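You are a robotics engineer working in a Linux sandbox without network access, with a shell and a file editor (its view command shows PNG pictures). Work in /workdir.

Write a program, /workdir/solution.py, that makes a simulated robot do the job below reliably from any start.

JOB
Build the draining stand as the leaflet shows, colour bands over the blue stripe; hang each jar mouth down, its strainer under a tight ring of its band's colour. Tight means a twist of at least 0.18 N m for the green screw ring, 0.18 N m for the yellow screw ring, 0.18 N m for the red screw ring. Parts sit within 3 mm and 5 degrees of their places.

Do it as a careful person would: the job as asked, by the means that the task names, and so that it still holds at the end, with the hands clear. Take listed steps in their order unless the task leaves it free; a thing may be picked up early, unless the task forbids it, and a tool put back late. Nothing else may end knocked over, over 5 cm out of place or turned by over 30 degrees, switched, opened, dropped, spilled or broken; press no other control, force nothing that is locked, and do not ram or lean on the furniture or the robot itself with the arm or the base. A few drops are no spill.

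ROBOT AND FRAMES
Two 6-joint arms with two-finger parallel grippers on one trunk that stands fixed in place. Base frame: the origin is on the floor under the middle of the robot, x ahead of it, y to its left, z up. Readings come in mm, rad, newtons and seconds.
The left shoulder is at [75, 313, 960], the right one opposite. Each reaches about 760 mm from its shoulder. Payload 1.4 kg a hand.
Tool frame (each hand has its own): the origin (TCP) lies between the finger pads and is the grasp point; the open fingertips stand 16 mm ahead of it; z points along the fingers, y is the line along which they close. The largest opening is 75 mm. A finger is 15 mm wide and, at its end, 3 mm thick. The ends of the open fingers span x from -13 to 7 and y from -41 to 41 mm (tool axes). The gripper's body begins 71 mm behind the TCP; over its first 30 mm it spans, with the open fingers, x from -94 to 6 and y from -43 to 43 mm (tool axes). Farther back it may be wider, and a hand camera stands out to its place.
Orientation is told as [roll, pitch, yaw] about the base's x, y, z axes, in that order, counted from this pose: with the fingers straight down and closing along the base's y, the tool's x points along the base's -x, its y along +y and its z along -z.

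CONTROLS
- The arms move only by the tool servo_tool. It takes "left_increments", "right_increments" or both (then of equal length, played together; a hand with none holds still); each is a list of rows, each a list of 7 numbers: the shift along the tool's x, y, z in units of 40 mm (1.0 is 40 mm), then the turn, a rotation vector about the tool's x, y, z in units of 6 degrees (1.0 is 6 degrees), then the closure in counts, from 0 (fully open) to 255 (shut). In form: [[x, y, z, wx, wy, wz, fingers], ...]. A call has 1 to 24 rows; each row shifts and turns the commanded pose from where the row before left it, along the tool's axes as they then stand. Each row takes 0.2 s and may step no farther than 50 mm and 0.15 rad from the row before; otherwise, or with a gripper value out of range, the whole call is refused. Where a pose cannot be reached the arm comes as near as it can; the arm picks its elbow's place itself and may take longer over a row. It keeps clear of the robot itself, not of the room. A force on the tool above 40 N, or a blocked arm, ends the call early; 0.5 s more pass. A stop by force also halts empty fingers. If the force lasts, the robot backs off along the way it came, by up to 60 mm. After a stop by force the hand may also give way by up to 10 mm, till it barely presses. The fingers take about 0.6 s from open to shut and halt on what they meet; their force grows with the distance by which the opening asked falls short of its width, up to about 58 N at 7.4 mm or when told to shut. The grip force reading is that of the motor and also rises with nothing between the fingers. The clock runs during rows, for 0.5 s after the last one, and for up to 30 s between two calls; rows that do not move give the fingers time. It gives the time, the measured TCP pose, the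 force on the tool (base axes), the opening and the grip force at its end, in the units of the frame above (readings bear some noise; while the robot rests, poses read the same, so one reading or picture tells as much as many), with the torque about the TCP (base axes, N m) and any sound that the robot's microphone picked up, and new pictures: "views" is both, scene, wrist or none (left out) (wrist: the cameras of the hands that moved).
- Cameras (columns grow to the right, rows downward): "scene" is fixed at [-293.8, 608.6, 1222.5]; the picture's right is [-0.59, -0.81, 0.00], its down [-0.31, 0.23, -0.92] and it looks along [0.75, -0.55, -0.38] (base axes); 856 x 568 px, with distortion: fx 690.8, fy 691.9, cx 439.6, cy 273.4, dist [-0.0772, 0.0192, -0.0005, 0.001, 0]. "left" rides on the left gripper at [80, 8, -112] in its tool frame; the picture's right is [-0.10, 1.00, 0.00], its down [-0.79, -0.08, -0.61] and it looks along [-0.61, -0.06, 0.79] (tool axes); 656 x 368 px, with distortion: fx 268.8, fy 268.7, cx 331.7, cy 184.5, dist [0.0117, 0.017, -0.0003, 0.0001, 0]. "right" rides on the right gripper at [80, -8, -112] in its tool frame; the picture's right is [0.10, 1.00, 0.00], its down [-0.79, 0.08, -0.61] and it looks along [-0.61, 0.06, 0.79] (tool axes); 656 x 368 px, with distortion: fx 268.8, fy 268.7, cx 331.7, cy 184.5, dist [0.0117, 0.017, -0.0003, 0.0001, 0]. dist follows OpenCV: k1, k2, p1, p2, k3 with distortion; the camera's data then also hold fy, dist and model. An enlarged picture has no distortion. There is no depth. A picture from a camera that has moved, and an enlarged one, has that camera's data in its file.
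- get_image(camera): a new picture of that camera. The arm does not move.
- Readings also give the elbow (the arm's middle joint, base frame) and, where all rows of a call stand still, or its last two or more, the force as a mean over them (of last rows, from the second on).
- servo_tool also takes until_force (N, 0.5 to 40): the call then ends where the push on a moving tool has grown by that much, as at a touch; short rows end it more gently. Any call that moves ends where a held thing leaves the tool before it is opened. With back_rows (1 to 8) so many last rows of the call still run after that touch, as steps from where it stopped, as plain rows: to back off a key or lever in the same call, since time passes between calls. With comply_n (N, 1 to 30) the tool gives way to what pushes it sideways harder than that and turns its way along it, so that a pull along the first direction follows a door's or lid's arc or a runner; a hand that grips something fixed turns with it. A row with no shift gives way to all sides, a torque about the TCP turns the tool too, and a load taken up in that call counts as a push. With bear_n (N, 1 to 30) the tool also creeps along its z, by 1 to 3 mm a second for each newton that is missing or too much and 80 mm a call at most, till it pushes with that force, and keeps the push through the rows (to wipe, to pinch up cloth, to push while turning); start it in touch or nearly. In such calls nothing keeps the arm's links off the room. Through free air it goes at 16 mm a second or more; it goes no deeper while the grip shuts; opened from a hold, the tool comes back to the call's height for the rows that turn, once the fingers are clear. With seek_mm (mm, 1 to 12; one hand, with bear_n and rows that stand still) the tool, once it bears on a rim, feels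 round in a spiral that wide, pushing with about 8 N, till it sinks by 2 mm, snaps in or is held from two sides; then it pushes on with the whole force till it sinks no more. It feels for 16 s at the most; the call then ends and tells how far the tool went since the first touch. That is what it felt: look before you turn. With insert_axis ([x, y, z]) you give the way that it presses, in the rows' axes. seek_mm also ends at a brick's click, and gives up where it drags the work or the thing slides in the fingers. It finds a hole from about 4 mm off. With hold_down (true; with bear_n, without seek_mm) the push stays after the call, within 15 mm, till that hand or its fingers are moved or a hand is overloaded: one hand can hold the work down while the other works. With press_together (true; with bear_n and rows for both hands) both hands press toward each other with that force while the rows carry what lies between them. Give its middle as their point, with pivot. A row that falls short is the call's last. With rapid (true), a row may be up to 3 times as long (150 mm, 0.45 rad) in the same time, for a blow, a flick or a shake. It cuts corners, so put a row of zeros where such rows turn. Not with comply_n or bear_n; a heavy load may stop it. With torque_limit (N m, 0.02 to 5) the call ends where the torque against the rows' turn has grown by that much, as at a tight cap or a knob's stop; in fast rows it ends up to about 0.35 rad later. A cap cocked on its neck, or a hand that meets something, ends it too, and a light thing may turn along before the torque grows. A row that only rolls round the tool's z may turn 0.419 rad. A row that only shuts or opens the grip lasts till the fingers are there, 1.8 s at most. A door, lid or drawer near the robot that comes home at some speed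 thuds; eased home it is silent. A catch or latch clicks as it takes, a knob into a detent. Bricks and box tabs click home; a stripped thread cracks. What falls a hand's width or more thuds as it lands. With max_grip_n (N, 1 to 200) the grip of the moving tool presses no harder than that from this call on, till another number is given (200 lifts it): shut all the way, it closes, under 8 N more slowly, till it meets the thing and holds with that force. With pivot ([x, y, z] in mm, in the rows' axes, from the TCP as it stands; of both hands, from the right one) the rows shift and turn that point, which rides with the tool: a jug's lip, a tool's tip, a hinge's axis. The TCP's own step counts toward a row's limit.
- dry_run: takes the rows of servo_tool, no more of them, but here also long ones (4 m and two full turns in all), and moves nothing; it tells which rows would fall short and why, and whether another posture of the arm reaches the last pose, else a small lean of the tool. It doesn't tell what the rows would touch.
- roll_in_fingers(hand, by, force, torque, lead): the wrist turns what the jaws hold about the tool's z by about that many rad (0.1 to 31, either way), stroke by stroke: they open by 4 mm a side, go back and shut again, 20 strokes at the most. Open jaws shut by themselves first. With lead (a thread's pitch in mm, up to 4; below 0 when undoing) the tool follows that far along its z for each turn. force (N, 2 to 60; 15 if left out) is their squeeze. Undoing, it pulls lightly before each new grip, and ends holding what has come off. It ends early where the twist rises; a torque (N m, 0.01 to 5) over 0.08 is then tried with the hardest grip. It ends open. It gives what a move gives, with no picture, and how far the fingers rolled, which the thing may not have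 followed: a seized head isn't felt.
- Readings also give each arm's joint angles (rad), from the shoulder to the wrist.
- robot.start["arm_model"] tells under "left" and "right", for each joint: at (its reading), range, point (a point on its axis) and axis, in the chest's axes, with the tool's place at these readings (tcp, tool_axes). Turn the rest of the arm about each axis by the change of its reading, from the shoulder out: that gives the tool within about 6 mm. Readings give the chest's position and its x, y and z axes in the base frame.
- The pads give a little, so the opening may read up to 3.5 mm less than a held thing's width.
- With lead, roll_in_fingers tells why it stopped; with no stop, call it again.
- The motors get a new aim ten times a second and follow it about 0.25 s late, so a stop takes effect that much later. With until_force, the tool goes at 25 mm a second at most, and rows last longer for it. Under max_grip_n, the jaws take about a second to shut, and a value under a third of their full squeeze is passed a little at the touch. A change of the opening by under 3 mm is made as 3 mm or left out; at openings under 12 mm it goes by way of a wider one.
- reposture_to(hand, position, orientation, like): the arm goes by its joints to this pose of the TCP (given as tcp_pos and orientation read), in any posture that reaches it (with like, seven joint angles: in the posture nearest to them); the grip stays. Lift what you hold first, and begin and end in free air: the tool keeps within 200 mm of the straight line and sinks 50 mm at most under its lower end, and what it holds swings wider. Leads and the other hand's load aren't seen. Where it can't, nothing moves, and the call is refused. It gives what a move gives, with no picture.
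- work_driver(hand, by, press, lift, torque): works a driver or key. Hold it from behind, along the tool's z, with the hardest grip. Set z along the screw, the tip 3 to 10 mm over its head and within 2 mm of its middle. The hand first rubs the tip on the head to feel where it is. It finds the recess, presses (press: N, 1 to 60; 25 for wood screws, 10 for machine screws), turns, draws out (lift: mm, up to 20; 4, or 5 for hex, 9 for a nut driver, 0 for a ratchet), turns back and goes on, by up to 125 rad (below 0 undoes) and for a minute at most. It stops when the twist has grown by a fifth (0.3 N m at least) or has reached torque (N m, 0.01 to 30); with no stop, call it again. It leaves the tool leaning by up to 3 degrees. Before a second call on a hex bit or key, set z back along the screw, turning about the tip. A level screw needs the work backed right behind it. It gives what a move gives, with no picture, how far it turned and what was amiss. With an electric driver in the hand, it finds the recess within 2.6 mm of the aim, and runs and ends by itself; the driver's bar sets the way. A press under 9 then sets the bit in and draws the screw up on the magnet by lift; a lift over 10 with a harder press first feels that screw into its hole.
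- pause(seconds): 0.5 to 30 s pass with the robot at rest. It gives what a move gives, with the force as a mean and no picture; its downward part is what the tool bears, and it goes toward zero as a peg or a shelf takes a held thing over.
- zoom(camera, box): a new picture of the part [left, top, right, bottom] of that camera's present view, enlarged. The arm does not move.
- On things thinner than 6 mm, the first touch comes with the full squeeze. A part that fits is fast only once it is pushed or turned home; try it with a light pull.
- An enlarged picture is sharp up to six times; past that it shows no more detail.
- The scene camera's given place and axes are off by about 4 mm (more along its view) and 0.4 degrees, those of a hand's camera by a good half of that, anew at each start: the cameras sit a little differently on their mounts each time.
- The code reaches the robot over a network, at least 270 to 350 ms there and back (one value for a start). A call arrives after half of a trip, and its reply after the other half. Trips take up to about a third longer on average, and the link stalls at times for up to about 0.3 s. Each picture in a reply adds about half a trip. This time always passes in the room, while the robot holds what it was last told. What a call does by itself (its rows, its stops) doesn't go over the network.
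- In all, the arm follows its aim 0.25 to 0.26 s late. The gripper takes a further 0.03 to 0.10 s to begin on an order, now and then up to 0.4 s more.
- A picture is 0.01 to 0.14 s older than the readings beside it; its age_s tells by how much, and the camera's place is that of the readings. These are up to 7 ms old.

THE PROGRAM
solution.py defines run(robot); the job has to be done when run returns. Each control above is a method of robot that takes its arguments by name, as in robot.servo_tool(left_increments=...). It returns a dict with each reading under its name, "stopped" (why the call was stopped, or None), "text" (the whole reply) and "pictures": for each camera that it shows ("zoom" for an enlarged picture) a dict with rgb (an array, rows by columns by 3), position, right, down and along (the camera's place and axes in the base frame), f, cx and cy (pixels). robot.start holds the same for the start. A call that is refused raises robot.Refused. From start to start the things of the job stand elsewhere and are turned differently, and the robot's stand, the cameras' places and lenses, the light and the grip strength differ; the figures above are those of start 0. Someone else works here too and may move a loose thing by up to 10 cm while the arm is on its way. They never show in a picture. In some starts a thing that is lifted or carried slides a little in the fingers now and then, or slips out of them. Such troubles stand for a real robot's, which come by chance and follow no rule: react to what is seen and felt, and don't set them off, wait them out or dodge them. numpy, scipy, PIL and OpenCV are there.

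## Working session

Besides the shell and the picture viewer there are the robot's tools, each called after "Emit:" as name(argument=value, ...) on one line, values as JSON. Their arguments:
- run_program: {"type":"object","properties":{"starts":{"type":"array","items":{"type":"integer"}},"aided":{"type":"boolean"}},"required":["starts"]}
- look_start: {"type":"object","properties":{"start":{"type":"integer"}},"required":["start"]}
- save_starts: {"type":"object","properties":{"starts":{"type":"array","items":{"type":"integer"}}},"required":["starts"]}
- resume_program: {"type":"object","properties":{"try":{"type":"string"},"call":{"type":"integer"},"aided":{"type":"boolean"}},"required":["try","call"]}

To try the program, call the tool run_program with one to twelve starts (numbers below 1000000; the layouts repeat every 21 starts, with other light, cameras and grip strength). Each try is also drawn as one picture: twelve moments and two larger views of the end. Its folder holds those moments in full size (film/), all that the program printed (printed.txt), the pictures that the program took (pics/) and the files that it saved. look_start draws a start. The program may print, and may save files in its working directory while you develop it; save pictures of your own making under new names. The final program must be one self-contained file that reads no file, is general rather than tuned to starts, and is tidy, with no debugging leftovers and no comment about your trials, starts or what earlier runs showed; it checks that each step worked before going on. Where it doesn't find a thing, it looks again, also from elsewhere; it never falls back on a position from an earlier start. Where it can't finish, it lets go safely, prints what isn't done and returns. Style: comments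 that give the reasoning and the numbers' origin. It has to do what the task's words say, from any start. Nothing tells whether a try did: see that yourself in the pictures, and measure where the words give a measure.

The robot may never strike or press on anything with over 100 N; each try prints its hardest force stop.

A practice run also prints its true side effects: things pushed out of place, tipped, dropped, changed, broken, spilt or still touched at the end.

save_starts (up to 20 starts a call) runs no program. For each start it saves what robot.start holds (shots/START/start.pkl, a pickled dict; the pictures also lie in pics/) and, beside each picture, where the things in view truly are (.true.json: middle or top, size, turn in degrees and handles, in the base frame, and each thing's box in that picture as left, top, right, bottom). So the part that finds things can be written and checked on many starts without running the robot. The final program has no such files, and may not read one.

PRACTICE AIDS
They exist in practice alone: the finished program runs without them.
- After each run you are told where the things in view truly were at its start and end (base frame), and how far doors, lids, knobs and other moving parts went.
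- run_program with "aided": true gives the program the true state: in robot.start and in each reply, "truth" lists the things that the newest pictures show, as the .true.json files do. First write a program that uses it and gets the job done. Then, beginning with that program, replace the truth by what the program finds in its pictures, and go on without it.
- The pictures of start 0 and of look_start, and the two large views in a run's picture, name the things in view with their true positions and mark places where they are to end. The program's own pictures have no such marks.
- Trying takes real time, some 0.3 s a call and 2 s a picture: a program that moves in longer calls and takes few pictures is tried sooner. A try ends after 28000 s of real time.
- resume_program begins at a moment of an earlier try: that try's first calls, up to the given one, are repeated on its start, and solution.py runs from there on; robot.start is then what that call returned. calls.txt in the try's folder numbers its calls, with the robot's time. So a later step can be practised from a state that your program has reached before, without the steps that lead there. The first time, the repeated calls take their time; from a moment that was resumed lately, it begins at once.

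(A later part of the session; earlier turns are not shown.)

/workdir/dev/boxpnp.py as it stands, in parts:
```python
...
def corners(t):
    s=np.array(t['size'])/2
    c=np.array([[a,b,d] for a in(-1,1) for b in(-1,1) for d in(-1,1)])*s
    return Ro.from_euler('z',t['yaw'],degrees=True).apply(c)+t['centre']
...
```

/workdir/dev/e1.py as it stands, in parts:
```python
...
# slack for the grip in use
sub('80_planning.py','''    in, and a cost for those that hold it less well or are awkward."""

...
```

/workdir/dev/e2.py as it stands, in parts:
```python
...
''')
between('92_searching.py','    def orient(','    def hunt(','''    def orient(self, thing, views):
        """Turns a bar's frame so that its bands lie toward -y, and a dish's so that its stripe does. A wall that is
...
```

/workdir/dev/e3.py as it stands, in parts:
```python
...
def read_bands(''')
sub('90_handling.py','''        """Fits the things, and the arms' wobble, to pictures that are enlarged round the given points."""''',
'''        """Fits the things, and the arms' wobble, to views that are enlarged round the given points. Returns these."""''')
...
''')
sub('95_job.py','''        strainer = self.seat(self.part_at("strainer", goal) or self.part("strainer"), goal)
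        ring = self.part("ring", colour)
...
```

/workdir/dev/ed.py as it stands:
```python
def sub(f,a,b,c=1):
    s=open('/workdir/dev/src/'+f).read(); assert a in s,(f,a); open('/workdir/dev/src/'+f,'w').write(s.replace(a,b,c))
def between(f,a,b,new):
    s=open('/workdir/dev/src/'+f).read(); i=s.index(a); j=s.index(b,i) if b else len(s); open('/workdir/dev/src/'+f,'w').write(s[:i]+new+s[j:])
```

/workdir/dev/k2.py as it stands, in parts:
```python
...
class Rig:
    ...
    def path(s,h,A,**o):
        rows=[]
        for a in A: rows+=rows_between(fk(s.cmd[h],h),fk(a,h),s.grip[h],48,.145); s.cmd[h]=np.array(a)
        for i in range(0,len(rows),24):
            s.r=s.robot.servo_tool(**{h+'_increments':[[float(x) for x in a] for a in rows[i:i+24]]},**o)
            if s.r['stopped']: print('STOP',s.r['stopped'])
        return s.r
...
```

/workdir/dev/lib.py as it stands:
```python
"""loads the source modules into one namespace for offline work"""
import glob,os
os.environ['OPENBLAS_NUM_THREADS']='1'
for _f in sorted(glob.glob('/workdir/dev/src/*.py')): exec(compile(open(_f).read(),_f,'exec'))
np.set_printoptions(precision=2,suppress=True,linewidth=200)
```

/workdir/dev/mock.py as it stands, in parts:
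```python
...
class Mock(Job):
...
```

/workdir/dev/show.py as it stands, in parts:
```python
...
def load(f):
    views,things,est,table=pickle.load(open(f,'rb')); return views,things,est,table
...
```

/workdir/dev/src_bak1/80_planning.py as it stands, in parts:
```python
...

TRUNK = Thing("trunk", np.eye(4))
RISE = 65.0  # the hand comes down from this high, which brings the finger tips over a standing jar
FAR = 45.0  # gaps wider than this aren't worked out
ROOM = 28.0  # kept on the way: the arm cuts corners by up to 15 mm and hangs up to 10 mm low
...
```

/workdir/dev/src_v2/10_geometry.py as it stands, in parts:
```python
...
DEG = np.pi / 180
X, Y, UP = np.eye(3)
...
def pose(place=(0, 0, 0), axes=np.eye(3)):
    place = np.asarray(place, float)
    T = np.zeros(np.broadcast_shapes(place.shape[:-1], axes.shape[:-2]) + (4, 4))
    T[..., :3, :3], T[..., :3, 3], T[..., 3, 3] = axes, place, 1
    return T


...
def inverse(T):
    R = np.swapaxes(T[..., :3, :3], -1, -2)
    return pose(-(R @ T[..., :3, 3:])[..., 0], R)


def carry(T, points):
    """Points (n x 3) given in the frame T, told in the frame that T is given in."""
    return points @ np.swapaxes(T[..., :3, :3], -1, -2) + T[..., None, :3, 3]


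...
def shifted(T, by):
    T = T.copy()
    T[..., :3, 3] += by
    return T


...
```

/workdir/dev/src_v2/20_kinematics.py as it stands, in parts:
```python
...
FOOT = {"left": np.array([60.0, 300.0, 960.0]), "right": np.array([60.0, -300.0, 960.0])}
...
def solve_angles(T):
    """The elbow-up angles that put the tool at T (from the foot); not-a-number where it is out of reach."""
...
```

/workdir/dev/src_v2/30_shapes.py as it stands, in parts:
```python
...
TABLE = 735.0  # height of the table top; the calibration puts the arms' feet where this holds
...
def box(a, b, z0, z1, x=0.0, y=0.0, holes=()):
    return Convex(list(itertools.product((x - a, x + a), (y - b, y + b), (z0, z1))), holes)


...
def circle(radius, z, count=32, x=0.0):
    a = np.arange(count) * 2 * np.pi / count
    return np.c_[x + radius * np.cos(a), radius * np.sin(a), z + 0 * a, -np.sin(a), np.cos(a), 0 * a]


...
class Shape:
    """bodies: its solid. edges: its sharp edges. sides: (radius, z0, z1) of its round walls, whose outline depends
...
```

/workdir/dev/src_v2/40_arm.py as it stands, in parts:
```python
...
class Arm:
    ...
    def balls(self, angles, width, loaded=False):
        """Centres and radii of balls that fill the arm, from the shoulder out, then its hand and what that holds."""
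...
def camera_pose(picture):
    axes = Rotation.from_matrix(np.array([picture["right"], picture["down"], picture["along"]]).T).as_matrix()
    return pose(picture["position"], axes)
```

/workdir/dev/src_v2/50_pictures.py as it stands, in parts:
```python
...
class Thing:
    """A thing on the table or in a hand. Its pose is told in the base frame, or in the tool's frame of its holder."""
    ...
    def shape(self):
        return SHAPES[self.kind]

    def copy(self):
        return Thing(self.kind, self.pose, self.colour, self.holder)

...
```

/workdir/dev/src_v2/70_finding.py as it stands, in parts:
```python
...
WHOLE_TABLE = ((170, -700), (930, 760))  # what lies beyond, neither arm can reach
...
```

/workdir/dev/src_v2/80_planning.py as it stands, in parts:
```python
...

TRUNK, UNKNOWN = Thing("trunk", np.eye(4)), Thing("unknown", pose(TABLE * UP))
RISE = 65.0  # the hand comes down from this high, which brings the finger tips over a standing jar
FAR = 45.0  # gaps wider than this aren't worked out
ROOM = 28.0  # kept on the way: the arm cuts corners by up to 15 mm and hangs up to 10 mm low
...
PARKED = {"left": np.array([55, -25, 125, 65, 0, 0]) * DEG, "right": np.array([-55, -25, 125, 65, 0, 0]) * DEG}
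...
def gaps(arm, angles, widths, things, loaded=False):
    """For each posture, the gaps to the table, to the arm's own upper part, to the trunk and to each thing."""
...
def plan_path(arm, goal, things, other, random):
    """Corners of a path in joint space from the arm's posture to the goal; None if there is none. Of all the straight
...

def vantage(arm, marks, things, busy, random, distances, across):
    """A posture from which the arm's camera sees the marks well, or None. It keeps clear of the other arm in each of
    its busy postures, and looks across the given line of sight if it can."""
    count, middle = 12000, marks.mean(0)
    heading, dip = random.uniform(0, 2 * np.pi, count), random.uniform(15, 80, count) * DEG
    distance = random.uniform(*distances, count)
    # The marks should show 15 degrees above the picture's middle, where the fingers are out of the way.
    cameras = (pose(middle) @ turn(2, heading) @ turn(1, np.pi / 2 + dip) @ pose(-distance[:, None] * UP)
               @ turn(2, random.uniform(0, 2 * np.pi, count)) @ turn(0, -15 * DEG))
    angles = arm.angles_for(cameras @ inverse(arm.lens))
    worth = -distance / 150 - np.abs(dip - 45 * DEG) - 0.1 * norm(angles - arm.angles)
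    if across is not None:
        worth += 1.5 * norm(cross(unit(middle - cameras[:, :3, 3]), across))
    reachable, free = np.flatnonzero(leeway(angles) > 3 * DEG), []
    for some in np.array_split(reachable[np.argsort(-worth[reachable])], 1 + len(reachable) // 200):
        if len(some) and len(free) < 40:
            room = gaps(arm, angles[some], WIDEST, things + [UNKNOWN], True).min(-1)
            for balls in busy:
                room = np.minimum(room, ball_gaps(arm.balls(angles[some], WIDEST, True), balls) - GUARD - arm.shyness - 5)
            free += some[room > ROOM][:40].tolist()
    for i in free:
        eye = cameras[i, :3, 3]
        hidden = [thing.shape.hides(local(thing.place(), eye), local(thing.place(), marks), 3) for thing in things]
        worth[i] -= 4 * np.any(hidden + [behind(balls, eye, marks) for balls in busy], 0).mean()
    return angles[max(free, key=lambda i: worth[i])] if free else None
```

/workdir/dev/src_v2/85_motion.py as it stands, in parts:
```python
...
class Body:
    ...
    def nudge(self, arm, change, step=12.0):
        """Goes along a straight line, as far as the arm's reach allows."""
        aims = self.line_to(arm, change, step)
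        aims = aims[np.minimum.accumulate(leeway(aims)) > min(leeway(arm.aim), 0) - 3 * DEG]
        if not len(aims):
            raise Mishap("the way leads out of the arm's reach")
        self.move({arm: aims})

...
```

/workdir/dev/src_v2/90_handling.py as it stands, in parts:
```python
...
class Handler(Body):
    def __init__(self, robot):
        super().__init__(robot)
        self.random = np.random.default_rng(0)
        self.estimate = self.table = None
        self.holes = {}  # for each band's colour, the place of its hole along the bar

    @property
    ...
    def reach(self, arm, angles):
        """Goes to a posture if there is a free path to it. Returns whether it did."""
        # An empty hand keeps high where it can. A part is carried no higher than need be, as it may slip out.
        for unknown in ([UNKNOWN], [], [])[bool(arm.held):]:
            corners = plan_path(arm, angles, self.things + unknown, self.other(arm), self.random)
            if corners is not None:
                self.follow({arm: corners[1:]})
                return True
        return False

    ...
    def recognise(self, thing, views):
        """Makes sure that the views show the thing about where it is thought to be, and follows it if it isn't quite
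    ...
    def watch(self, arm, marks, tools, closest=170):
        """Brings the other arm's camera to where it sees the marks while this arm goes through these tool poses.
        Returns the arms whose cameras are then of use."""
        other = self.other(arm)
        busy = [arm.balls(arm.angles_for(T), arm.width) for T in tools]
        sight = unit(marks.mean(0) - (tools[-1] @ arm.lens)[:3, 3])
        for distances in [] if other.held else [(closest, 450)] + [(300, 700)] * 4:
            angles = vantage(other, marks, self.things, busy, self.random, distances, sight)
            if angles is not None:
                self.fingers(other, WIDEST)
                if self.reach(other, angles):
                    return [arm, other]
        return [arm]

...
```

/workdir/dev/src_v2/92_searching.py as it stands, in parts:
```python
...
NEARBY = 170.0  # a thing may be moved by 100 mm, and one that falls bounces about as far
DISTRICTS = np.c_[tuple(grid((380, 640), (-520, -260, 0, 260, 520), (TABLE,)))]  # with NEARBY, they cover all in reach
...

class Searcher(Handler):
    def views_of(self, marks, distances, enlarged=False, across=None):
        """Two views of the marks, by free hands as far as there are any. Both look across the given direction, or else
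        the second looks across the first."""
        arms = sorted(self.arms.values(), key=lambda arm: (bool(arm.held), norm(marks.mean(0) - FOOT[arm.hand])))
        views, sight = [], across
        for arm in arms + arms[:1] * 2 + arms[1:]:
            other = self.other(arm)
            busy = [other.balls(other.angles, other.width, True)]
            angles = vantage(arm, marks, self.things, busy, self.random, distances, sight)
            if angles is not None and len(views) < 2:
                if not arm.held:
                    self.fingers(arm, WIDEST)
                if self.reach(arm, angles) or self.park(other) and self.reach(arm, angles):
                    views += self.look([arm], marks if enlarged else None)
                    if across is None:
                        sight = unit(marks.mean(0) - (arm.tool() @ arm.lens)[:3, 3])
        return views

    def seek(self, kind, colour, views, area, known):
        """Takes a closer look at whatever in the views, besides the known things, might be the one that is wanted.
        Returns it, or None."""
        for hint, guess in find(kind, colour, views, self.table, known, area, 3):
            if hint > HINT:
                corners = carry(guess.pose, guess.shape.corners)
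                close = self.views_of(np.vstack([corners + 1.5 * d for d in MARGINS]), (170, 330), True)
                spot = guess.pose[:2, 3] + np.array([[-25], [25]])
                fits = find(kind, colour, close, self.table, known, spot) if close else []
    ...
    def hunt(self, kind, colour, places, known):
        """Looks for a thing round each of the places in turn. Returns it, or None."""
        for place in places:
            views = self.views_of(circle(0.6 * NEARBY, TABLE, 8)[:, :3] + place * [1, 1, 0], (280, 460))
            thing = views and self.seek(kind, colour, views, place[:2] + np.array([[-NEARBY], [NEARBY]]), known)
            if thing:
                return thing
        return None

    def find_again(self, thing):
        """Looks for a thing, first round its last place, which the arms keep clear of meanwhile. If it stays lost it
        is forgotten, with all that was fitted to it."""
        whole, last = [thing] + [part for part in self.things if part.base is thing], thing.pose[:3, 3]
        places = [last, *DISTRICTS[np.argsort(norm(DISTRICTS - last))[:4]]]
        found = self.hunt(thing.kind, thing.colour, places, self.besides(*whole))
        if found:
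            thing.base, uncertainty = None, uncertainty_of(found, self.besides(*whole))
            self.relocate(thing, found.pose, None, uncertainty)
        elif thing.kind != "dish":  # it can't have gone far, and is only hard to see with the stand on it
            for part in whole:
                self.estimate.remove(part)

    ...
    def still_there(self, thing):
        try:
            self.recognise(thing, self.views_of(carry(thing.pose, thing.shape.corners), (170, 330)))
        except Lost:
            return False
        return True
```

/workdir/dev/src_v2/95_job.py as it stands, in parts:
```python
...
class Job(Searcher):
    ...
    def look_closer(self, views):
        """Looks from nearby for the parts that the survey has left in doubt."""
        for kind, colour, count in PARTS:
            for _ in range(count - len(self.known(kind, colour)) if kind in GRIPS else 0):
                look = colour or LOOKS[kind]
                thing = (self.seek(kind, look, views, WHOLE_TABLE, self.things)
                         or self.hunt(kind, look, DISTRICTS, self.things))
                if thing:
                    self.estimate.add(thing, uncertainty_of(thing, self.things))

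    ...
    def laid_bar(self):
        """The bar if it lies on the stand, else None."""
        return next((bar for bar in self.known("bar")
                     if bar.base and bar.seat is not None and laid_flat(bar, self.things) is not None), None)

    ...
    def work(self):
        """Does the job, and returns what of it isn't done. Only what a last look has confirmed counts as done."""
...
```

```bash
cd /workdir; cat dev/mock.py | head -120; cat dev/ed.py; grep -n "UNKNOWN\|\"unknown\"\|class Thing" -A3 dev/src/30_shapes.py dev/src/60_estimate.py | head -60
```

```text
"""plans the whole job with perfect arms and eyes"""
from off import *
import lib,traceback
class Rb:
    class Refused(Exception): pass
    start={}
    def pause(s,**k): return {}
class Mock(Job):
    def __init__(s,n):
        s.robot=Rb(); s.random=np.random.default_rng(0); s.tight=set(); s.screwer=None; s.log=[]; s.n=n; s.rows=0; s.low=99
        s.estimate,s.table,tr=pickle.load(open(f'est/{n}.pkl','rb')); s.arms=s.estimate.arms; s.holes=dict(zip(BANDS,HOLES))
        for t in s.things[:]:
            t.base=None
            if t.kind=='strainer' and versus(t,tr)[0]>100:
                s.estimate.remove(t)
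                m=max((x for x in tr if x['kind']=='strainer'),key=lambda x:min(norm(q.pose[:3,3]-x['centre']) for q in s.estimate.all('strainer')))
                s.estimate.add(Thing('strainer',pose(m['centre']),'steel'),LEVEL)
            if t.kind in('leg','bar'): s.estimate.add(Thing('holder' if t.kind=='leg' else 'trestles',t.pose),LEVEL)
            if t.kind=='dish' and t.pose[0,1]<0: t.pose=t.pose@turn(2,np.pi)
            if t.kind=='bar' and t.pose[0,0]<0: t.pose=t.pose@turn(2,np.pi)
        for a in s.arms.values(): a.aim=a.angles.copy(); a.wobble=np.zeros(6); a.shyness=0.0
    def note(s,r): pass
    def take_stock(s): return []
    def look_closer(s,v): pass
    def play(s,aims,**o):
        for a,p in aims.items():
            p=np.array(p)
            if np.isnan(p).any(): raise Mishap('nan')
            if leeway(p).min()<-4*DEG: s.log.append('LIMIT%.0f'%(leeway(p).min()/DEG))
            a.aim=p[-1].copy(); a.angles=a.aim.copy()
        s.rows+=len(p)
    def fingers(s,a,w):
        a.closure=float(np.clip(round(255*(1-w/75)),0,255)); a.width=w if w else getattr(s,'nextw',46)
    def close_on(s,a,t,w): s.nextw=w; Job.close_on(s,a,t,w); s.nextw=46
    def look(s,arms,around=None): return [0]
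    def recognise(s,t,v): return 0
    def measure(s,*a): return [0]
    def sink(s,a,T,g=0,n=0): s.glide(a,T); return 0
    def twist(s): s.k=getattr(s,'k',0)+1; return np.array([.5,.5])*(s.k%60>50)
    def put(s,t,g):
        Job.put(s,t,g)
        if not g.hosts: s.log.append('@%.0f,%.0f/%.0f'%(*t.pose[:2,3],-s.table.distance(t.pose[:3,3])))
    def hunt(s,*a): return None
    def draw_in(s,t): s.log.append('DRAW'); Job.draw_in(s,t)
    def watch(s,a,m,t,*k):
        r=Job.watch(s,a,m,t,*k)
        if len(r)<2: s.log.append('BLIND')
        return r
    def trace(s,what,*a):
        if what=='pick': s.log.append('%s:%s%.0f/%.1f'%(a[0][0].upper(),a[1][:3],a[4],a[3]))
        if what=='handover': s.log.append('H%.1f'%a[1])
        if what=='ways': s.log.append('(%.1f %.1f)'%a)
        if what=='placed' and s.things: pass
        if what=='short' and a[1]>4.5: s.log.append('N%d'%a[1])
        if what=='tight': s.log.append('|')
def pr(*a): W.log.append('<<%s>>'%a[0])
lib.print=pr
lib.shows_mesh=lambda *a:True
lib.read_bands=lambda *a:dict(zip(BANDS,HOLES))
def se(t,views,others):
    W.log.append('S%d'%len(views)); return np.array([0.5*len(views),0.])
lib.stripe_evidence=se
if __name__=='__main__':
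  for n in map(int,sys.argv[1:]):
    t0=time.time(); W=Mock(n)
    try: u=W.work()
    except Exception: u=traceback.format_exc()
    o=[]
    for x in W.log:
        if x[0] not in '<(' or x not in o[-4:]: o.append(x)
    print(n,'%.0fs'%(time.time()-t0),W.rows,' '.join(o)[:900],u,flush=True)
def sub(f,a,b,c=1):
    s=open('/workdir/dev/src/'+f).read(); assert a in s,(f,a); open('/workdir/dev/src/'+f,'w').write(s.replace(a,b,c))
def between(f,a,b,new):
    s=open('/workdir/dev/src/'+f).read(); i=s.index(a); j=s.index(b,i) if b else len(s); open('/workdir/dev/src/'+f,'w').write(s[:i]+new+s[j:])
dev/src/30_shapes.py:153:    "unknown": Shape([box(500, 900, 0, 80, 630)]),  # where things may stand that haven't been seen
dev/src/30_shapes.py-154-    "cloth": Shape([box(105, 52, 0, 55)], rests=[Rest(0, 0, 0, 15, 180)]),
dev/src/30_shapes.py-155-    "dish": Shape(
dev/src/30_shapes.py-156-        [box(141, 54, 0, 13.7, holes=[box(136.7, 49.7, DISH_FLOOR, 99)])]
```

```bash
cd /workdir/dev; cat > e4.py <<'E'
from ed import *
sub('30_shapes.py','''    "cloth": Shape(''','''    "unknown jar": Shape([box(500, 900, 0, 115, 630)]),  # and a jar, upright on a board
    "cloth": Shape(''')
sub('80_planning.py','''TRUNK, UNKNOWN = Thing("trunk", np.eye(4)), Thing("unknown", pose(TABLE * UP))
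''','''TRUNK = Thing("trunk", np.eye(4))
UNKNOWN, UNKNOWN_JAR = Thing("unknown", pose(TABLE * UP)), Thing("unknown jar", pose(TABLE * UP))
''')
sub('80_planning.py','def vantage(arm, marks, things, busy, random, distances, across):','def vantage(arm, marks, things, unknown, busy, random, distances, across):')
sub('80_planning.py','things + [UNKNOWN], True)','things + [unknown], True)')
sub('90_handling.py','''        self.estimate = self.table = None
''','''        self.estimate = self.table = None
        self.unknown = UNKNOWN  # the space that empty hands keep out of on their way
''')
sub('90_handling.py','for unknown in ([UNKNOWN], [], [])','for unknown in ([self.unknown], [], [])')
sub('90_handling.py','vantage(other, marks, self.things, busy,','vantage(other, marks, self.things, self.unknown, busy,')
sub('92_searching.py','vantage(arm, marks, self.things, busy,','vantage(arm, marks, self.things, self.unknown, busy,')
sub('92_searching.py','''class Searcher(Handler):
''','''class Searcher(Handler):
    @contextlib.contextmanager
    def wary_of(self, kind):
        """A jar whose place is in doubt may stand anywhere, for even a dropped one can land upright, and it rolls far
        if it is toppled. So the hands go straight up before they go sideways, and keep above it meanwhile."""
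        before = self.unknown
        try:
            if "jar" in kind:
                self.unknown = UNKNOWN_JAR
                for arm in self.arms.values():
                    centres, radii = arm.balls(arm.angles, arm.width, True)
                    lift = TABLE + UNKNOWN_JAR.shape.corners[:, 2].max() + ROOM - (centres[:, 2] - radii).min()
                    if lift > 10:
                        with contextlib.suppress(Mishap):  # as far as its reach and the other arm allow
                            self.nudge(arm, lift * UP)
            yield
        finally:
            self.unknown = before

''')
between('92_searching.py','''        for place in places:
            views = self.views_of(circle''','''    def find_again''','''        with self.wary_of(kind):
            for place in places:
                views = self.views_of(circle(0.6 * NEARBY, TABLE, 8)[:, :3] + place * [1, 1, 0], (280, 460))
                thing = views and self.seek(kind, colour, views, place[:2] + np.array([[-NEARBY], [NEARBY]]), known)
                if thing:
                    return thing
        return None

''')
sub('92_searching.py','''        try:
            self.recognise(thing, self.views_of(carry(thing.pose, thing.shape.corners), (170, 330)))
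''','''        try:
            with self.wary_of(thing.kind):
                self.recognise(thing, self.views_of(carry(thing.pose, thing.shape.corners), (170, 330)))
''')
sub('95_job.py','''                thing = (self.seek(kind, look, views, WHOLE_TABLE, self.things)
                         or self.hunt(kind, look, DISTRICTS, self.things))
''','''                with self.wary_of(kind):
                    thing = (self.seek(kind, look, views, WHOLE_TABLE, self.things)
                             or self.hunt(kind, look, DISTRICTS, self.things))
''')
E
python e4.py && sed -i 's/s.robot=Rb(); s.random/s.unknown=UNKNOWN; s.robot=Rb(); s.random/' mock.py; cat off.py lib.py | head -50; sed -n 1,61p src/20_kinematics.py
```

```text
"""offline helpers on survey logs"""
from lib import *
import pickle,time,sys,glob
from sheet import sheet
KINDS={'drip dish':'dish','holed bar':'bar','stand leg':'leg','sprouting jar':'jar','mesh strainer':'strainer','draining stand parts board':'board','draining stand leaflet':'leaflet','napkin':'napkin'}
def load(s):
    L=pickle.load(open(sorted(glob.glob(f'/workdir/survey/*_start{s}.pkl'))[-1],'rb')); st=L[0]
    arms={h:Arm(h,st) for h in HANDS}; views=[]
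    for h in HANDS: arms[h].white=white_of([r['pictures'][h] for r in L])
    for r in L:
        for h in HANDS:
            a=arms[h]; a.angles=read_angles(r,h); a.aim=r['cmd'][h] if 'cmd' in r else a.angles
        S={h:Stance(arms[h]) for h in HANDS}
        views+=[View(r['pictures'][h],h,S) for h in HANDS]
    truth={}
    for r in L:
        for t in r['truth']: truth[(t['name'],tuple(np.round(np.array(t['centre'])/8)))]=t
    tr=[]
    for t in truth.values():
        k='ring' if 'ring' in t['name'] else KINDS[t['name']]
        if not any(k==x['kind'] and norm(np.array(t['centre'])-x['centre'])<10 for x in tr): tr.append(dict(t,kind=k))
    return arms,views,tr
def overlay(v,things,others=None,scale=1):
    im=cv2.resize(v.image,None,fx=scale,fy=scale,interpolation=cv2.INTER_CUBIC)
    for s in sightings([v],things,things if others is None else others):
        for q,sd in zip(s.locate()[1],s.side): cv2.circle(im,tuple((((q+.5)*scale-.5)*16).astype(int)),14,(255,0,255) if sd else (0,255,255),-1,cv2.LINE_AA,4)
    return im
def true_thing(t):
    k=t['kind']; c=np.array(t['centre'],float)
    if k in('dish','board','leaflet','napkin'): c[2]=TABLE
    if k=='leg': c[2]=785.5
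    if k=='strainer' and not t['tilt']: c[2]+=.5
    T=pose(c)@turn(2,t.get('yaw',0)*DEG)@turn(0,t.get('tilt',0)*DEG)
    return Thing(k,T,{'board':'blue','dish':'white','bar':'wood','leg':'wood','jar':'jade','strainer':'steel','leaflet':'white','napkin':'white'}.get(k) or t['name'].split()[0])
def truth_cal(s):
    arms,views,tr=load(s); est=Estimate(arms)
    for t in tr:
        if t['kind'] in SHAPES and t['kind']!='napkin' and not t['tilt']: est.add(true_thing(t),spread(.4,.3,.02,.4))
    est.adjust(views,est.all('board'),[(r,True) for r in(40,30,24,18,12,8,5,4)])
    est.covariance[:48,:48]=Estimate(arms).covariance; est.covariance[:48,48:]=0; est.covariance[48:,:48]=0
    seen=est.adjust(views,[t for t in est.things if t.kind not in('jar','strainer')],[(r,False) for r in(5,4,3,2,2,2)])
    return est,views,tr,seen
def calibrated(s):
    arms,views,tr=load(s); e,w=pickle.load(open('/workdir/dev/truecal.pkl','rb'))[s]
    for h in HANDS: arms[h].errors=e[h]
    for v,x in zip(views,w): v.stance.wobble=x; v.stance.update()
    return arms,views,tr
def versus(th,tr):
    k={'cloth':'napkin'}.get(th.kind,th.kind); c=[t for t in tr if t['kind']==k]
    if not c: return 0,0,'?'

# ----------------------------------------------------------------------------------------------------------------
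# The arm in closed form. The lengths and ranges are those of robot.start["arm_model"]; the six angles are counted
# so that both arms share one formula (all zero: upper arm, forearm and tool point straight up).
# ----------------------------------------------------------------------------------------------------------------

HANDS = ("left", "right")
FOOT = {"left": np.array([60.0, 300.0, 960.0]), "right": np.array([60.0, -300.0, 960.0])}
SHOULDER, UPPER_ARM, FOREARM, WRIST, TOOL = (20, 0, 0), 264.0, (-60, 0, 245), 74.0, (44, 0, 166.3)
# The ranges, less a margin. The elbow stays 20 degrees short of stretched, where it would lose its hold on the reach.
LOWEST = np.array([-120, -85, 34, -85, -82, -115]) * DEG
HIGHEST = np.array([120, 115, 170, 85, 82, 115]) * DEG


def links(angles):
    """The frames of upper arm, forearm, wrist and tool, from the arm's foot."""
    a = np.moveaxis(angles, -1, 0)
    upper = turn(2, a[0]) @ pose(SHOULDER) @ turn(1, a[1])
    fore = upper @ pose(UPPER_ARM * UP) @ turn(1, a[2])
    wrist = fore @ pose(FOREARM) @ turn(1, a[3])
    return upper, fore, wrist, wrist @ pose(WRIST * UP) @ turn(0, a[4]) @ turn(2, a[5]) @ pose(TOOL)


def solve_angles(T):
    """The elbow-up angles that put the tool at T (from the foot); not-a-number where it is out of reach."""
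    centre = T[..., :3, 3] - T[..., :3, :3] @ np.array(TOOL)
    heading = np.arctan2(centre[..., 1], centre[..., 0])
    M = turn(2, -heading) @ T
    pitch = np.arctan2(M[..., 0, 2], M[..., 2, 2]) % (2 * np.pi)
    out = norm(centre[..., :2]) - SHOULDER[0] - WRIST * np.sin(pitch)
    up = centre[..., 2] - WRIST * np.cos(pitch)
    fore = norm(FOREARM)
    cosine = (out ** 2 + up ** 2 - UPPER_ARM ** 2 - fore ** 2) / (2 * UPPER_ARM * fore)
    bend = np.arccos(np.where(np.abs(cosine) < 1, cosine, np.nan))
    lift = np.arctan2(out, up) - np.arctan2(fore * np.sin(bend), UPPER_ARM + fore * cosine)
    elbow = bend + np.arctan2(-FOREARM[0], FOREARM[2])
    return np.stack([heading, lift, elbow, pitch - lift - elbow, -np.arcsin(np.clip(M[..., 1, 2], -1, 1)),
                     np.arctan2(M[..., 1, 0], M[..., 1, 1])], -1)


def leeway(angles):
    """How far the angles keep from the ends of their ranges (rad); below zero where they can't be taken."""
    return np.nan_to_num(np.minimum(angles - LOWEST, HIGHEST - angles).min(-1), nan=-9.0)


def levers(angles):
    """The lever (m) that the hand's weight has about each joint."""
    upper, fore, wrist, tool = links(angles)
    hand = carry(tool, np.array([[-40.0, 0, -120]]))[..., 0, :]
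    joints = [(upper, 1), (fore, 1), (wrist, 1), (wrist @ pose(WRIST * UP), 0)]
    arms = [cross(F[..., :3, k], hand - F[..., :3, 3])[..., 2] / -1000 for F, k in joints]
    return np.stack([0 * arms[0], *arms, 0 * arms[0]], -1)


def read_pose(reply, hand):
    return pose(reply[hand + "_tcp_pos"], Rotation.from_euler("xyz", reply[hand + "_orientation"]).as_matrix() @ DOWN)


def read_angles(reply, hand):
    return solve_angles(shifted(read_pose(reply, hand), -FOOT[hand]))
```

```bash
cd /workdir; tail -75 runs/034_start160/calls.txt | awk '{printf "%s:%s:%s ", $1,$2,substr($4,1,5)}'; echo; python - <<'E'
import json,glob,os,numpy as np
for run,sel in (('034_start160',slice(-16,None)),('034_start150',slice(17,45))):
    fs=sorted(glob.glob('runs/%s/pics/*.json'%run),key=lambda f:int(os.path.basename(f).split('_')[0]))
    fs=[f for f in fs if 'true' not in f]
    for f in fs[sel]:
        j=json.load(open(f)); print(run,os.path.basename(f),np.round(j['position']),np.round(j['along'],2))
E
head -75 runs/034_start150/calls.txt | awk '{printf "%s:%s:%s ", $1,$2,substr($4,1,5)}'
```

```text
994:1882.3:servo 995:1887.4:servo 996:1891.2:servo 997:1892.6:pause 998:1892.9:get_i 999:1898.0:servo 1000:1901.9:servo 1001:1908.9:servo 1002:1912.4:servo 1003:1913.7:pause 1004:1914.0:get_i 1005:1919.0:servo 1006:1922.5:servo 1007:1929.8:pause 1008:1930.8:servo 1009:1931.8:servo 1010:1935.0:servo 1011:1936.8:pause 1012:1937.8:servo 1013:1938.9:servo 1014:1947.3:servo 1015:1948.7:pause 1016:1949.0:get_i 1017:1955.0:servo 1018:1962.9:servo 1019:1964.2:pause 1020:1964.5:get_i 1021:1970.6:servo 1022:1973.0:pause 1023:1974.0:servo 1024:1975.1:servo 1025:1977.3:pause 1026:1978.4:servo 1027:1979.4:servo 1028:1981.8:pause 1029:1982.8:servo 1030:1983.8:servo 1031:1985.1:servo 1032:1987.5:pause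 1033:1988.5:servo 1034:1989.5:servo 1035:1991.9:pause 1036:1993.0:servo 1037:1994.0:servo 1038:1996.4:pause 1039:1997.4:servo 1040:1998.5:servo 1041:1999.7:servo 1042:2002.1:pause 1043:2003.2:servo 1044:2004.2:servo 1045:2006.5:pause 1046:2007.5:servo 1047:2008.6:servo 1048:2009.8:servo 1049:2012.3:pause 1050:2013.3:servo 1051:2014.3:servo 1052:2016.8:pause 1053:2017.8:servo 1054:2018.9:servo 1055:2021.4:pause 1056:2022.5:servo 1057:2023.5:servo 1058:2024.8:servo 1059:2027.1:pause 1060:2028.2:servo 1061:2029.2:servo 1062:2031.6:pause 1063:2032.7:servo 1064:2033.7:servo 1065:2035.0:servo 1066:2037.2:pause 1067:2038.3:servo 1068:2039.3:servo 
034_start160 1005_right.json [ 295. -196.  944.] [ 0.35  0.78 -0.51]
034_start160 1009_right.json [207.  63. 949.] [ 0.78 -0.31 -0.55]
034_start160 1014_right.json [285.  57. 946.] [ 0.41  0.78 -0.47]
034_start160 1020_right.json [ 248.  240. 1001.] [ 0.6  -0.14 -0.78]
034_start160 1026_right.json [ 403.  186. 1007.] [-0.29  0.77 -0.56]
034_start160 1033_right.json [ 254.  256. 1011.] [ 0.52  0.49 -0.69]
034_start160 1037_right.json [ 404. -501.  961.] [ 0.86 -0.1  -0.5 ]
034_start160 1040_right.json [ 577. -400. 1012.] [ 0.04 -0.58 -0.81]
034_start160 1043_right.json [ 446. -271.  946.] [ 0.83  0.05 -0.56]
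034_start160 1047_right.json [563. -99. 959.] [ 0.22 -0.77 -0.6 ]
034_start160 1051_right.json [ 510. -208.  969.] [ 0.39  0.76 -0.51]
034_start160 1055_right.json [ 529.  -28. 1018.] [ 0.4  -0.18 -0.9 ]
034_start160 1061_right.json [ 519.   30. 1096.] [ 0.03  0.59 -0.81]
034_start160 1067_right.json [296. 145. 995.] [ 0.91  0.18 -0.36]
034_start160 1079_right.json [ 346.  -30. 1012.] [ 0.77  0.19 -0.61]
034_start160 1083_right.json [281. 124. 927.] [ 0.88 -0.44 -0.17]
034_start150 028_right.json [ 260. -461. 1010.] [ 0.66  0.5  -0.56]
034_start150 028_left.json [ 536.  262. 1087.] [-0.26 -0.83 -0.49]
034_start150 032_zoom.json [ 426. -494.  943.] [ 0.78  0.32 -0.53]
034_start150 036_zoom.json [ 535. -290.  948.] [-0.05 -0.89 -0.46]
034_start150 040_zoom.json [552. -74. 960.] [ 0.61 -0.54 -0.57]
034_start150 044_zoom.json [ 568. -289.  937.] [ 0.46  0.78 -0.42]
034_start150 048_right.json [ 194. -588.  950.] [ 0.72  0.35 -0.59]
034_start150 052_left.json [ 418. -244. 1014.] [-0.35 -0.67 -0.66]
034_start150 055_right.json [ 280. -581.  919.] [ 0.28  0.92 -0.28]
034_start150 059_left.json [396. -77. 979.] [-0.26 -0.72 -0.64]
034_start150 063_zoom.json [423.  29. 937.] [-0.45 -0.77 -0.45]
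034_start150 067_zoom.json [ 356. -258. 1030.] [ 0.07  0.37 -0.93]
034_start150 070_left.json [182.  80. 949.] [ 0.82 -0.25 -0.51]
034_start150 074_right.json [ 224. -177.  955.] [ 0.67  0.52 -0.52]
034_start150 078_zoom.json [416. -49. 945.] [ 0.79 -0.41 -0.46]
034_start150 083_zoom.json [625. 158. 928.] [-0.43 -0.88 -0.21]
034_start150 086_left.json [288. 437. 942.] [ 0.39 -0.75 -0.53]
034_start150 090_right.json [267.  75. 972.] [ 0.59  0.55 -0.58]
034_start150 093_left.json [201. 596. 954.] [ 0.77 -0.29 -0.57]
034_start150 097_right.json [224. 193. 984.] [ 0.61  0.61 -0.5 ]
034_start150 101_right.json [ 460. -599.  952.] [ 0.7   0.41 -0.58]
034_start150 105_right.json [ 608. -279.  975.] [-0.03 -0.87 -0.49]
034_start150 108_right.json [495. -83. 937.] [ 0.54 -0.72 -0.43]
034_start150 113_left.json [ 364.  -21. 1016.] [ 0.37 -0.65 -0.67]
034_start150 116_zoom.json [519. -61. 939.] [ 0.72 -0.53 -0.44]
034_start150 121_zoom.json [ 642. -311.  968.] [ 0.09  0.79 -0.61]
034_start150 126_zoom.json [ 570. -382.  961.] [ 0.46 -0.66 -0.59]
034_start150 129_zoom.json [ 640. -280.  945.] [ 0.08 -0.89 -0.44]
1:4.5:servo 2:5.5:servo 3:9.3:servo 4:10.3:servo 5:14.9:servo 6:15.9:servo 7:19.9:servo 8:23.6:servo 9:24.6:servo 10:28.6:servo 11:32.1:servo 12:33.2:servo 13:38.0:servo 14:42.3:servo 15:43.3:servo 16:48.7:servo 17:49.8:servo 18:53.5:servo 19:57.0:servo 20:58.1:servo 21:91.1:servo 22:92.4:pause 23:92.8:zoom 24:98.2:servo 25:99.6:pause 26:99.9:zoom 27:112.0:servo 28:113.4:pause 29:113.7:zoom 30:119.7:servo 31:121.1:pause 32:121.4:zoom 33:127.5:servo 34:128.9:pause 35:129.3:get_i 36:134.0:servo 37:135.4:pause 38:135.8:get_i 39:140.1:servo 40:141.4:pause 41:141.8:get_i 42:145.5:servo 43:146.9:pause 44:147.3:get_i 45:152.4:servo 46:153.8:pause 47:154.1:zoom 48:160.8:servo 49:162.2:pause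 50:162.5:zoom 51:169.3:servo 52:170.6:pause 53:171.0:get_i 54:175.5:servo 55:176.9:pause 56:177.2:get_i 57:183.0:servo 58:184.4:pause 59:184.7:zoom 60:188.9:servo 61:192.2:servo 62:193.6:pause 63:194.0:zoom 64:199.4:servo 65:200.8:pause 66:201.1:get_i 67:204.9:servo 68:206.3:pause 69:206.6:get_i 70:210.5:servo 71:211.8:pause 72:212.2:get_i 73:215.1:servo 74:216.5:pause 75:216.9:get_i 
```

```bash
cd /workdir/dev; cat > t_shy.py <<'E'
from mock import *
import json
W=Mock(13); L,R=W.arms['left'],W.arms['right']
W.trace=lambda *a:None
lib.print=lambda *a:None
import mock; mock.W=W
W.work()
j=json.load(open('/workdir/runs/034_start160/pics/1083_right.json'))
cam=camera_pose({k:np.array(j[k]) for k in('right','down','along','position')})
R.angles=solve_angles(shifted(cam@inverse(R.lens),-FOOT['right'])); R.aim=R.angles.copy(); R.width=L.width=75
print(np.round(R.angles/DEG), (cam@inverse(R.lens))[:3,3])
rng=np.random.default_rng(1)
bar=W.laid_bar(); marks=carry(bar.pose,bar.shape.corners)
for shy in (0,10,20,30):
    L.shyness=shy; ok=[];okr=[];back=[]
    print('shy',shy,'parked gaps',gaps(L,PARKED['left'][None],75,W.things)[0][:3].round())
    for k in range(6):
        L.angles=PARKED['left'].copy()
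        a=vantage(L,marks,W.things,UNKNOWN,[R.balls(R.angles,75,True)],rng,(250,400),None)
        if a is None: ok.append('nov'); continue
        p=plan_path(L,a,W.things+[UNKNOWN],R,rng); ok.append(p is not None)
        L.angles=a
        back.append(plan_path(L,PARKED['left'],W.things,R,rng) is not None)
        okr.append(plan_path(R,PARKED['right'],W.things,L,rng) is not None)
    print(' to',ok,'back',back,'right parks',okr,flush=True)
E
time python t_shy.py
```

```text
[55. 32. 88. 35. 40. 90.] [402.    66.44 899.32]
shy 0 parked gaps [45. 34. 45.]
 to [True, True, True, True, True, True] back [True, True, True, True, True, True] right parks [True, True, True, True, True, True]
shy 10 parked gaps [45. 24. 36.]
 to [True, True, True, True, True, True] back [True, True, True, True, True, True] right parks [True, True, True, True, True, True]
shy 20 parked gaps [45. 14. 26.]
 to [True, True, True, True, True, True] back [True, True, True, True, True, True] right parks [True, True, True, True, True, True]
shy 30 parked gaps [45.  4. 16.]
 to [True, True, True, True, True, True] back [True, True, True, True, True, True] right parks [True, True, True, True, True, True]
real	0m42.284s
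user	0m39.827s
sys	0m1.831s
```

```bash
cd /workdir; awk '$2>210 && $2<520' runs/034_start150/calls.txt | awk '{printf "%s:%s:%s ", $1,$2,substr($4,1,5)}'; echo; grep -n "^[0-9]* .* pause" runs/034_start160/calls.txt | wc -l;  python - <<'E'
import json,glob,os,numpy as np
for run in ('034_start160',):
    fs=sorted(glob.glob('runs/%s/pics/*_left.json'%run),key=lambda f:int(os.path.basename(f).split('_')[0]))
    for f in fs[-5:]:
        j=json.load(open(f)); print(run,os.path.basename(f),np.round(j['position']),np.round(j['along'],2))
E
```

```text
70:210.5:servo 71:211.8:pause 72:212.2:get_i 73:215.1:servo 74:216.5:pause 75:216.9:get_i 76:221.9:servo 77:225.8:servo 78:227.2:pause 79:227.6:get_i 80:233.7:servo 81:235.0:pause 82:235.4:get_i 83:239.0:servo 84:240.3:pause 85:240.7:get_i 86:245.9:servo 87:249.8:servo 88:251.1:pause 89:251.4:get_i 90:256.4:servo 91:257.7:pause 92:258.1:zoom 93:262.9:servo 94:266.7:servo 95:268.1:pause 96:268.5:zoom 97:277.9:servo 98:281.6:servo 99:282.9:pause 100:283.2:zoom 101:286.3:servo 102:287.8:pause 103:288.2:zoom 104:293.6:servo 105:297.5:servo 106:299.4:pause 107:301.0:servo 108:302.0:servo 109:308.7:servo 110:310.0:pause 111:310.4:zoom 112:314.0:servo 113:315.4:pause 114:315.8:zoom 115:320.0:servo 116:321.3:pause 117:321.7:zoom 118:326.3:servo 119:328.1:pause 120:330.8:servo 121:331.8:servo 122:339.2:servo 123:340.5:pause 124:340.8:zoom 125:344.0:servo 126:345.3:pause 127:345.6:zoom 128:348.9:servo 129:350.8:pause 130:352.6:servo 131:353.7:servo 132:360.4:servo 133:361.7:pause 134:362.1:zoom 135:365.7:servo 136:367.1:pause 137:367.4:zoom 138:370.8:servo 139:372.7:pause 140:374.1:servo 141:375.2:servo 142:382.0:servo 143:383.3:pause 144:383.7:zoom 145:387.1:servo 146:388.5:pause 147:388.8:zoom 148:392.8:servo 149:394.6:pause 150:396.6:servo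 151:397.7:servo 152:404.0:servo 153:405.4:pause 154:405.7:zoom 155:409.6:servo 156:411.0:pause 157:411.4:zoom 158:414.3:servo 159:416.2:pause 160:418.1:servo 161:419.2:servo 162:426.6:servo 163:428.0:pause 164:428.4:zoom 165:432.4:servo 166:433.7:pause 167:434.1:zoom 168:438.1:servo 169:439.5:pause 170:439.9:zoom 171:445.0:servo 172:446.9:pause 173:449.9:servo 174:451.0:servo 175:456.7:servo 176:461.0:servo 177:464.7:servo 178:466.0:pause 179:466.4:get_i 180:467.9:pause 181:468.3:zoom 182:469.9:servo 183:471.7:servo 184:473.1:servo 185:474.3:servo 186:475.5:servo 187:476.8:servo 188:479.5:servo 189:480.8:pause 190:481.1:get_i 191:483.9:servo 192:488.2:servo 193:492.0:servo 194:493.3:pause 195:493.7:get_i 196:494.1:get_i 197:495.8:pause 198:496.2:zoom 199:496.8:zoom 200:498.6:servo 201:499.9:servo 202:501.2:servo 203:502.6:pause 204:502.9:zoom 205:503.4:zoom 206:504.9:servo 207:506.0:servo 208:507.0:servo 209:508.1:servo 210:509.1:servo 211:510.2:servo 212:511.3:servo 213:512.4:servo 214:513.6:servo 215:515.1:servo 216:516.9:servo 217:518.2:pause 218:518.6:get_i 219:519.2:get_i 
205
034_start160 942_left.json [574.  19. 978.] [-0.02 -0.88 -0.48]
034_start160 945_left.json [ 553.  258. 1013.] [ 0.17 -0.84 -0.52]
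034_start160 951_left.json [462. 382. 956.] [ 0.73 -0.45 -0.51]
034_start160 958_left.json [440. 504. 954.] [ 0.85  0.   -0.53]
034_start160 961_left.json [629. 329. 966.] [-0.08  0.81 -0.58]
```

View /workdir/runs/034_start150/film.png

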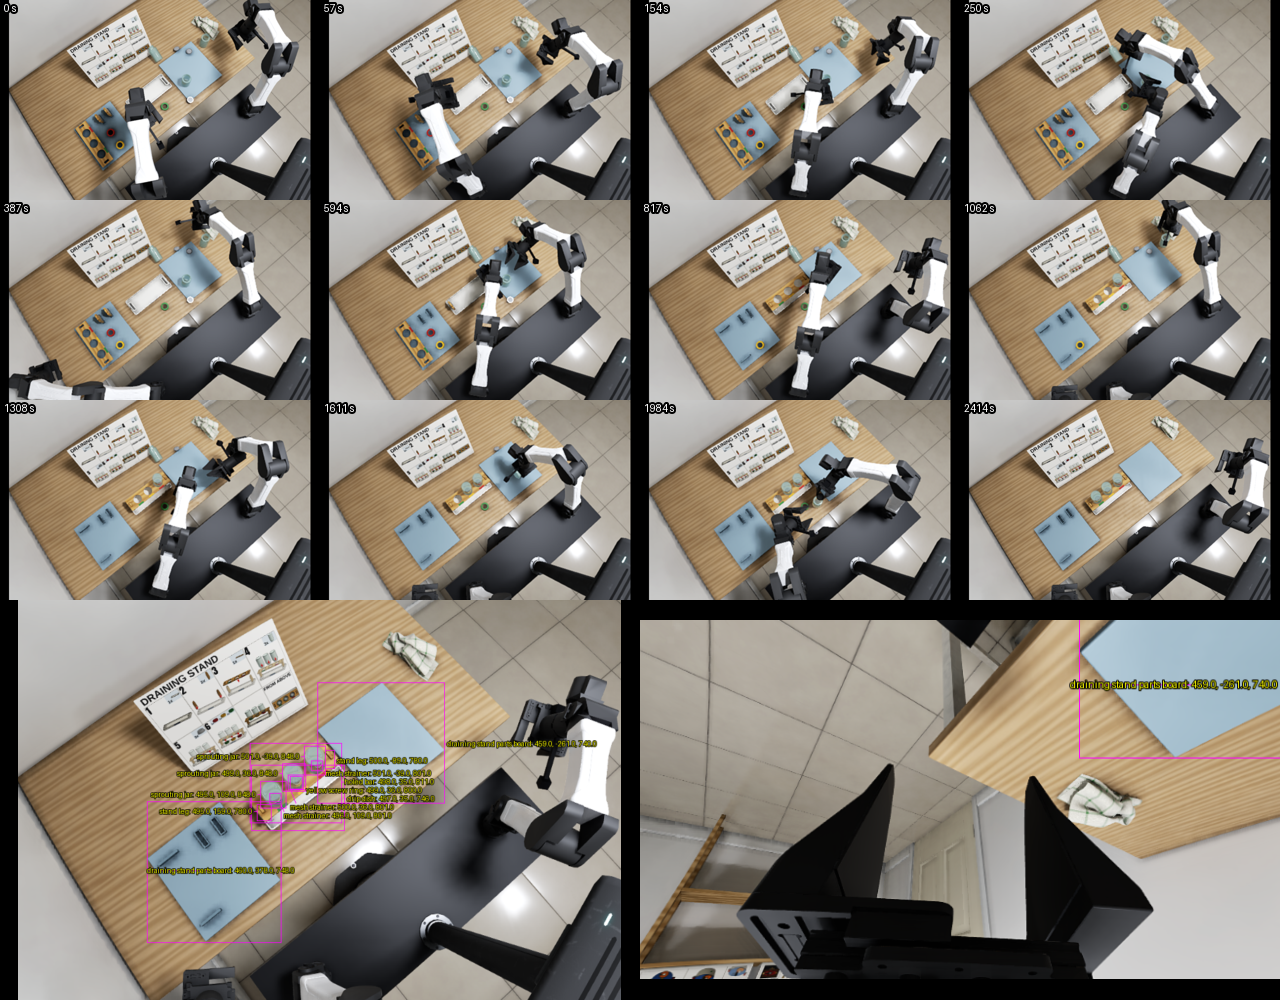

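```bash
cd /workdir; python - <<'E'
import json,glob,os,numpy as np
run='034_start150'
fs=sorted(glob.glob('runs/%s/pics/*.json'%run),key=lambda f:int(os.path.basename(f).split('_')[0]))
for f in fs:
    n=int(os.path.basename(f).split('_')[0])
    if 110<n<215:
        j=json.load(open(f)); print(os.path.basename(f),np.round(j['position']),np.round(j['along'],2))
print(j.keys())
E
cat dev/rc.py; ls shots | tr '\n' ' '
```

```text
113_left.json [ 364.  -21. 1016.] [ 0.37 -0.65 -0.67]
116_zoom.json [519. -61. 939.] [ 0.72 -0.53 -0.44]
121_zoom.json [ 642. -311.  968.] [ 0.09  0.79 -0.61]
126_zoom.json [ 570. -382.  961.] [ 0.46 -0.66 -0.59]
129_zoom.json [ 640. -280.  945.] [ 0.08 -0.89 -0.44]
139_zoom.json [ 611. -314.  954.] [ 0.27 -0.84 -0.47]
142_zoom.json [ 501. -423.  932.] [ 0.78 -0.46 -0.42]
145_zoom.json [402. 560. 953.] [ 0.43  0.73 -0.53]
153_zoom.json [ 602. -313.  975.] [ 0.27 -0.81 -0.53]
156_zoom.json [ 539. -453.  977.] [ 0.54 -0.45 -0.71]
164_zoom.json [ 541. -385.  947.] [ 0.56 -0.64 -0.52]
168_zoom.json [ 666. -268.  948.] [ 0.01 -0.91 -0.41]
175_zoom.json [ 594. -346.  943.] [ 0.36 -0.78 -0.51]
179_zoom.json [ 656. -302.  959.] [ 0.04 -0.86 -0.51]
186_zoom.json [ 613. -350.  971.] [ 0.25 -0.76 -0.6 ]
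190_zoom.json [ 516. -399.  918.] [ 0.79 -0.5  -0.36]
197_zoom.json [ 622. -288.  937.] [ 0.2  -0.89 -0.41]
201_zoom.json [ 509. -428.  931.] [ 0.81 -0.42 -0.4 ]
204_zoom.json [368. 576. 934.] [ 0.61  0.64 -0.47]
214_left.json [452. 292. 965.] [ 0.77 -0.02 -0.64]
dict_keys(['position', 'right', 'down', 'along', 'f', 'cx', 'cy', 'fy', 'dist', 'model', 'age_s'])
"""rebuilds the survey of a clean run from its pictures"""
from devrun import *
import glob,json,os
from PIL import Image
def pic(f):
    p=json.load(open(f[:-4]+'.json')); p['rgb']=np.array(Image.open(f).convert('RGB')); return p
def cleanload(run):
    D='/workdir/runs/'+run; n=int(run.split('start')[1]); start=pickle.load(open(f'/workdir/shots/{n}/start.pkl','rb'))
    arms={h:Arm(h,start) for h in HANDS}; shots=[]
    for k,f in enumerate(sorted(glob.glob(D+'/pics/0[0-5]?_left.png'))[:9]):
        P={h:pic(f.replace('left',h)) for h in HANDS}
        for h,a in arms.items():
            a.angles=solve_angles(shifted(camera_pose(P[h])@inverse(a.lens),-FOOT[h])); a.aim=np.array(SURVEY[h][k-1])*DEG if k else a.angles.copy()
        shots.append((P,{h:Stance(a) for h,a in arms.items()}))
    for h,a in arms.items(): a.white=white_of([p[h] for p,_ in shots])
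    return arms,[View(p[h],h,S) for p,S in shots for h in HANDS]
if __name__=='__main__':
    for run in sys.argv[1:]:
        arms,views=cleanload(run); est,table=first_estimate(arms,views)
        print(run,table.corners[::2,:2].round())
        for t in est.things: print('  ',t.kind,t.colour,t.pose[:3,3].round(),'tilt %.0f yaw %.0f'%(np.degrees(np.arccos(t.pose[2,2])),np.degrees(np.arctan2(t.pose[1,0],t.pose[0,0]))))
        pickle.dump((views,est,table),open('/tmp/fe_%s.pkl'%run,'wb'))
0 1 10 11 114 12 122 124 13 14 15 16 17 18 19 2 20 3 4 5 6 7 8 9 
```

```bash
cd /workdir; python - <<'E'
import cv2,numpy as np
D='runs/034_start150/'
import glob
fs=[glob.glob(D+'film/04*')[0],D+'pics/145_zoom.png',D+'pics/204_zoom.png',D+'pics/000_left.png',D+'pics/000_scene.png',sorted(glob.glob(D+'pics/00[1-9]_left.png'))[0]]
ims=[cv2.resize(cv2.imread(f),(720,440)) for f in fs]
cv2.imwrite('view/a.png',np.vstack([np.hstack(ims[i:i+2]) for i in (0,2,4)]))
E
cat runs/034_start150/pics/000_scene.json | tr -d ' \n'
```

```text
{"position":[212.4,137.5,1864.4],"right":[-0.6267,-0.7792,0.0],"down":[-0.7554,0.6076,-0.2454],"along":[0.1913,-0.1538,-0.9694],"f":548.2,"cx":439.6,"cy":273.4,"fy":549.0,"dist":[-0.0772,0.0192,-0.0005,0.001,0],"model":"radial","age_s":0.11}
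```

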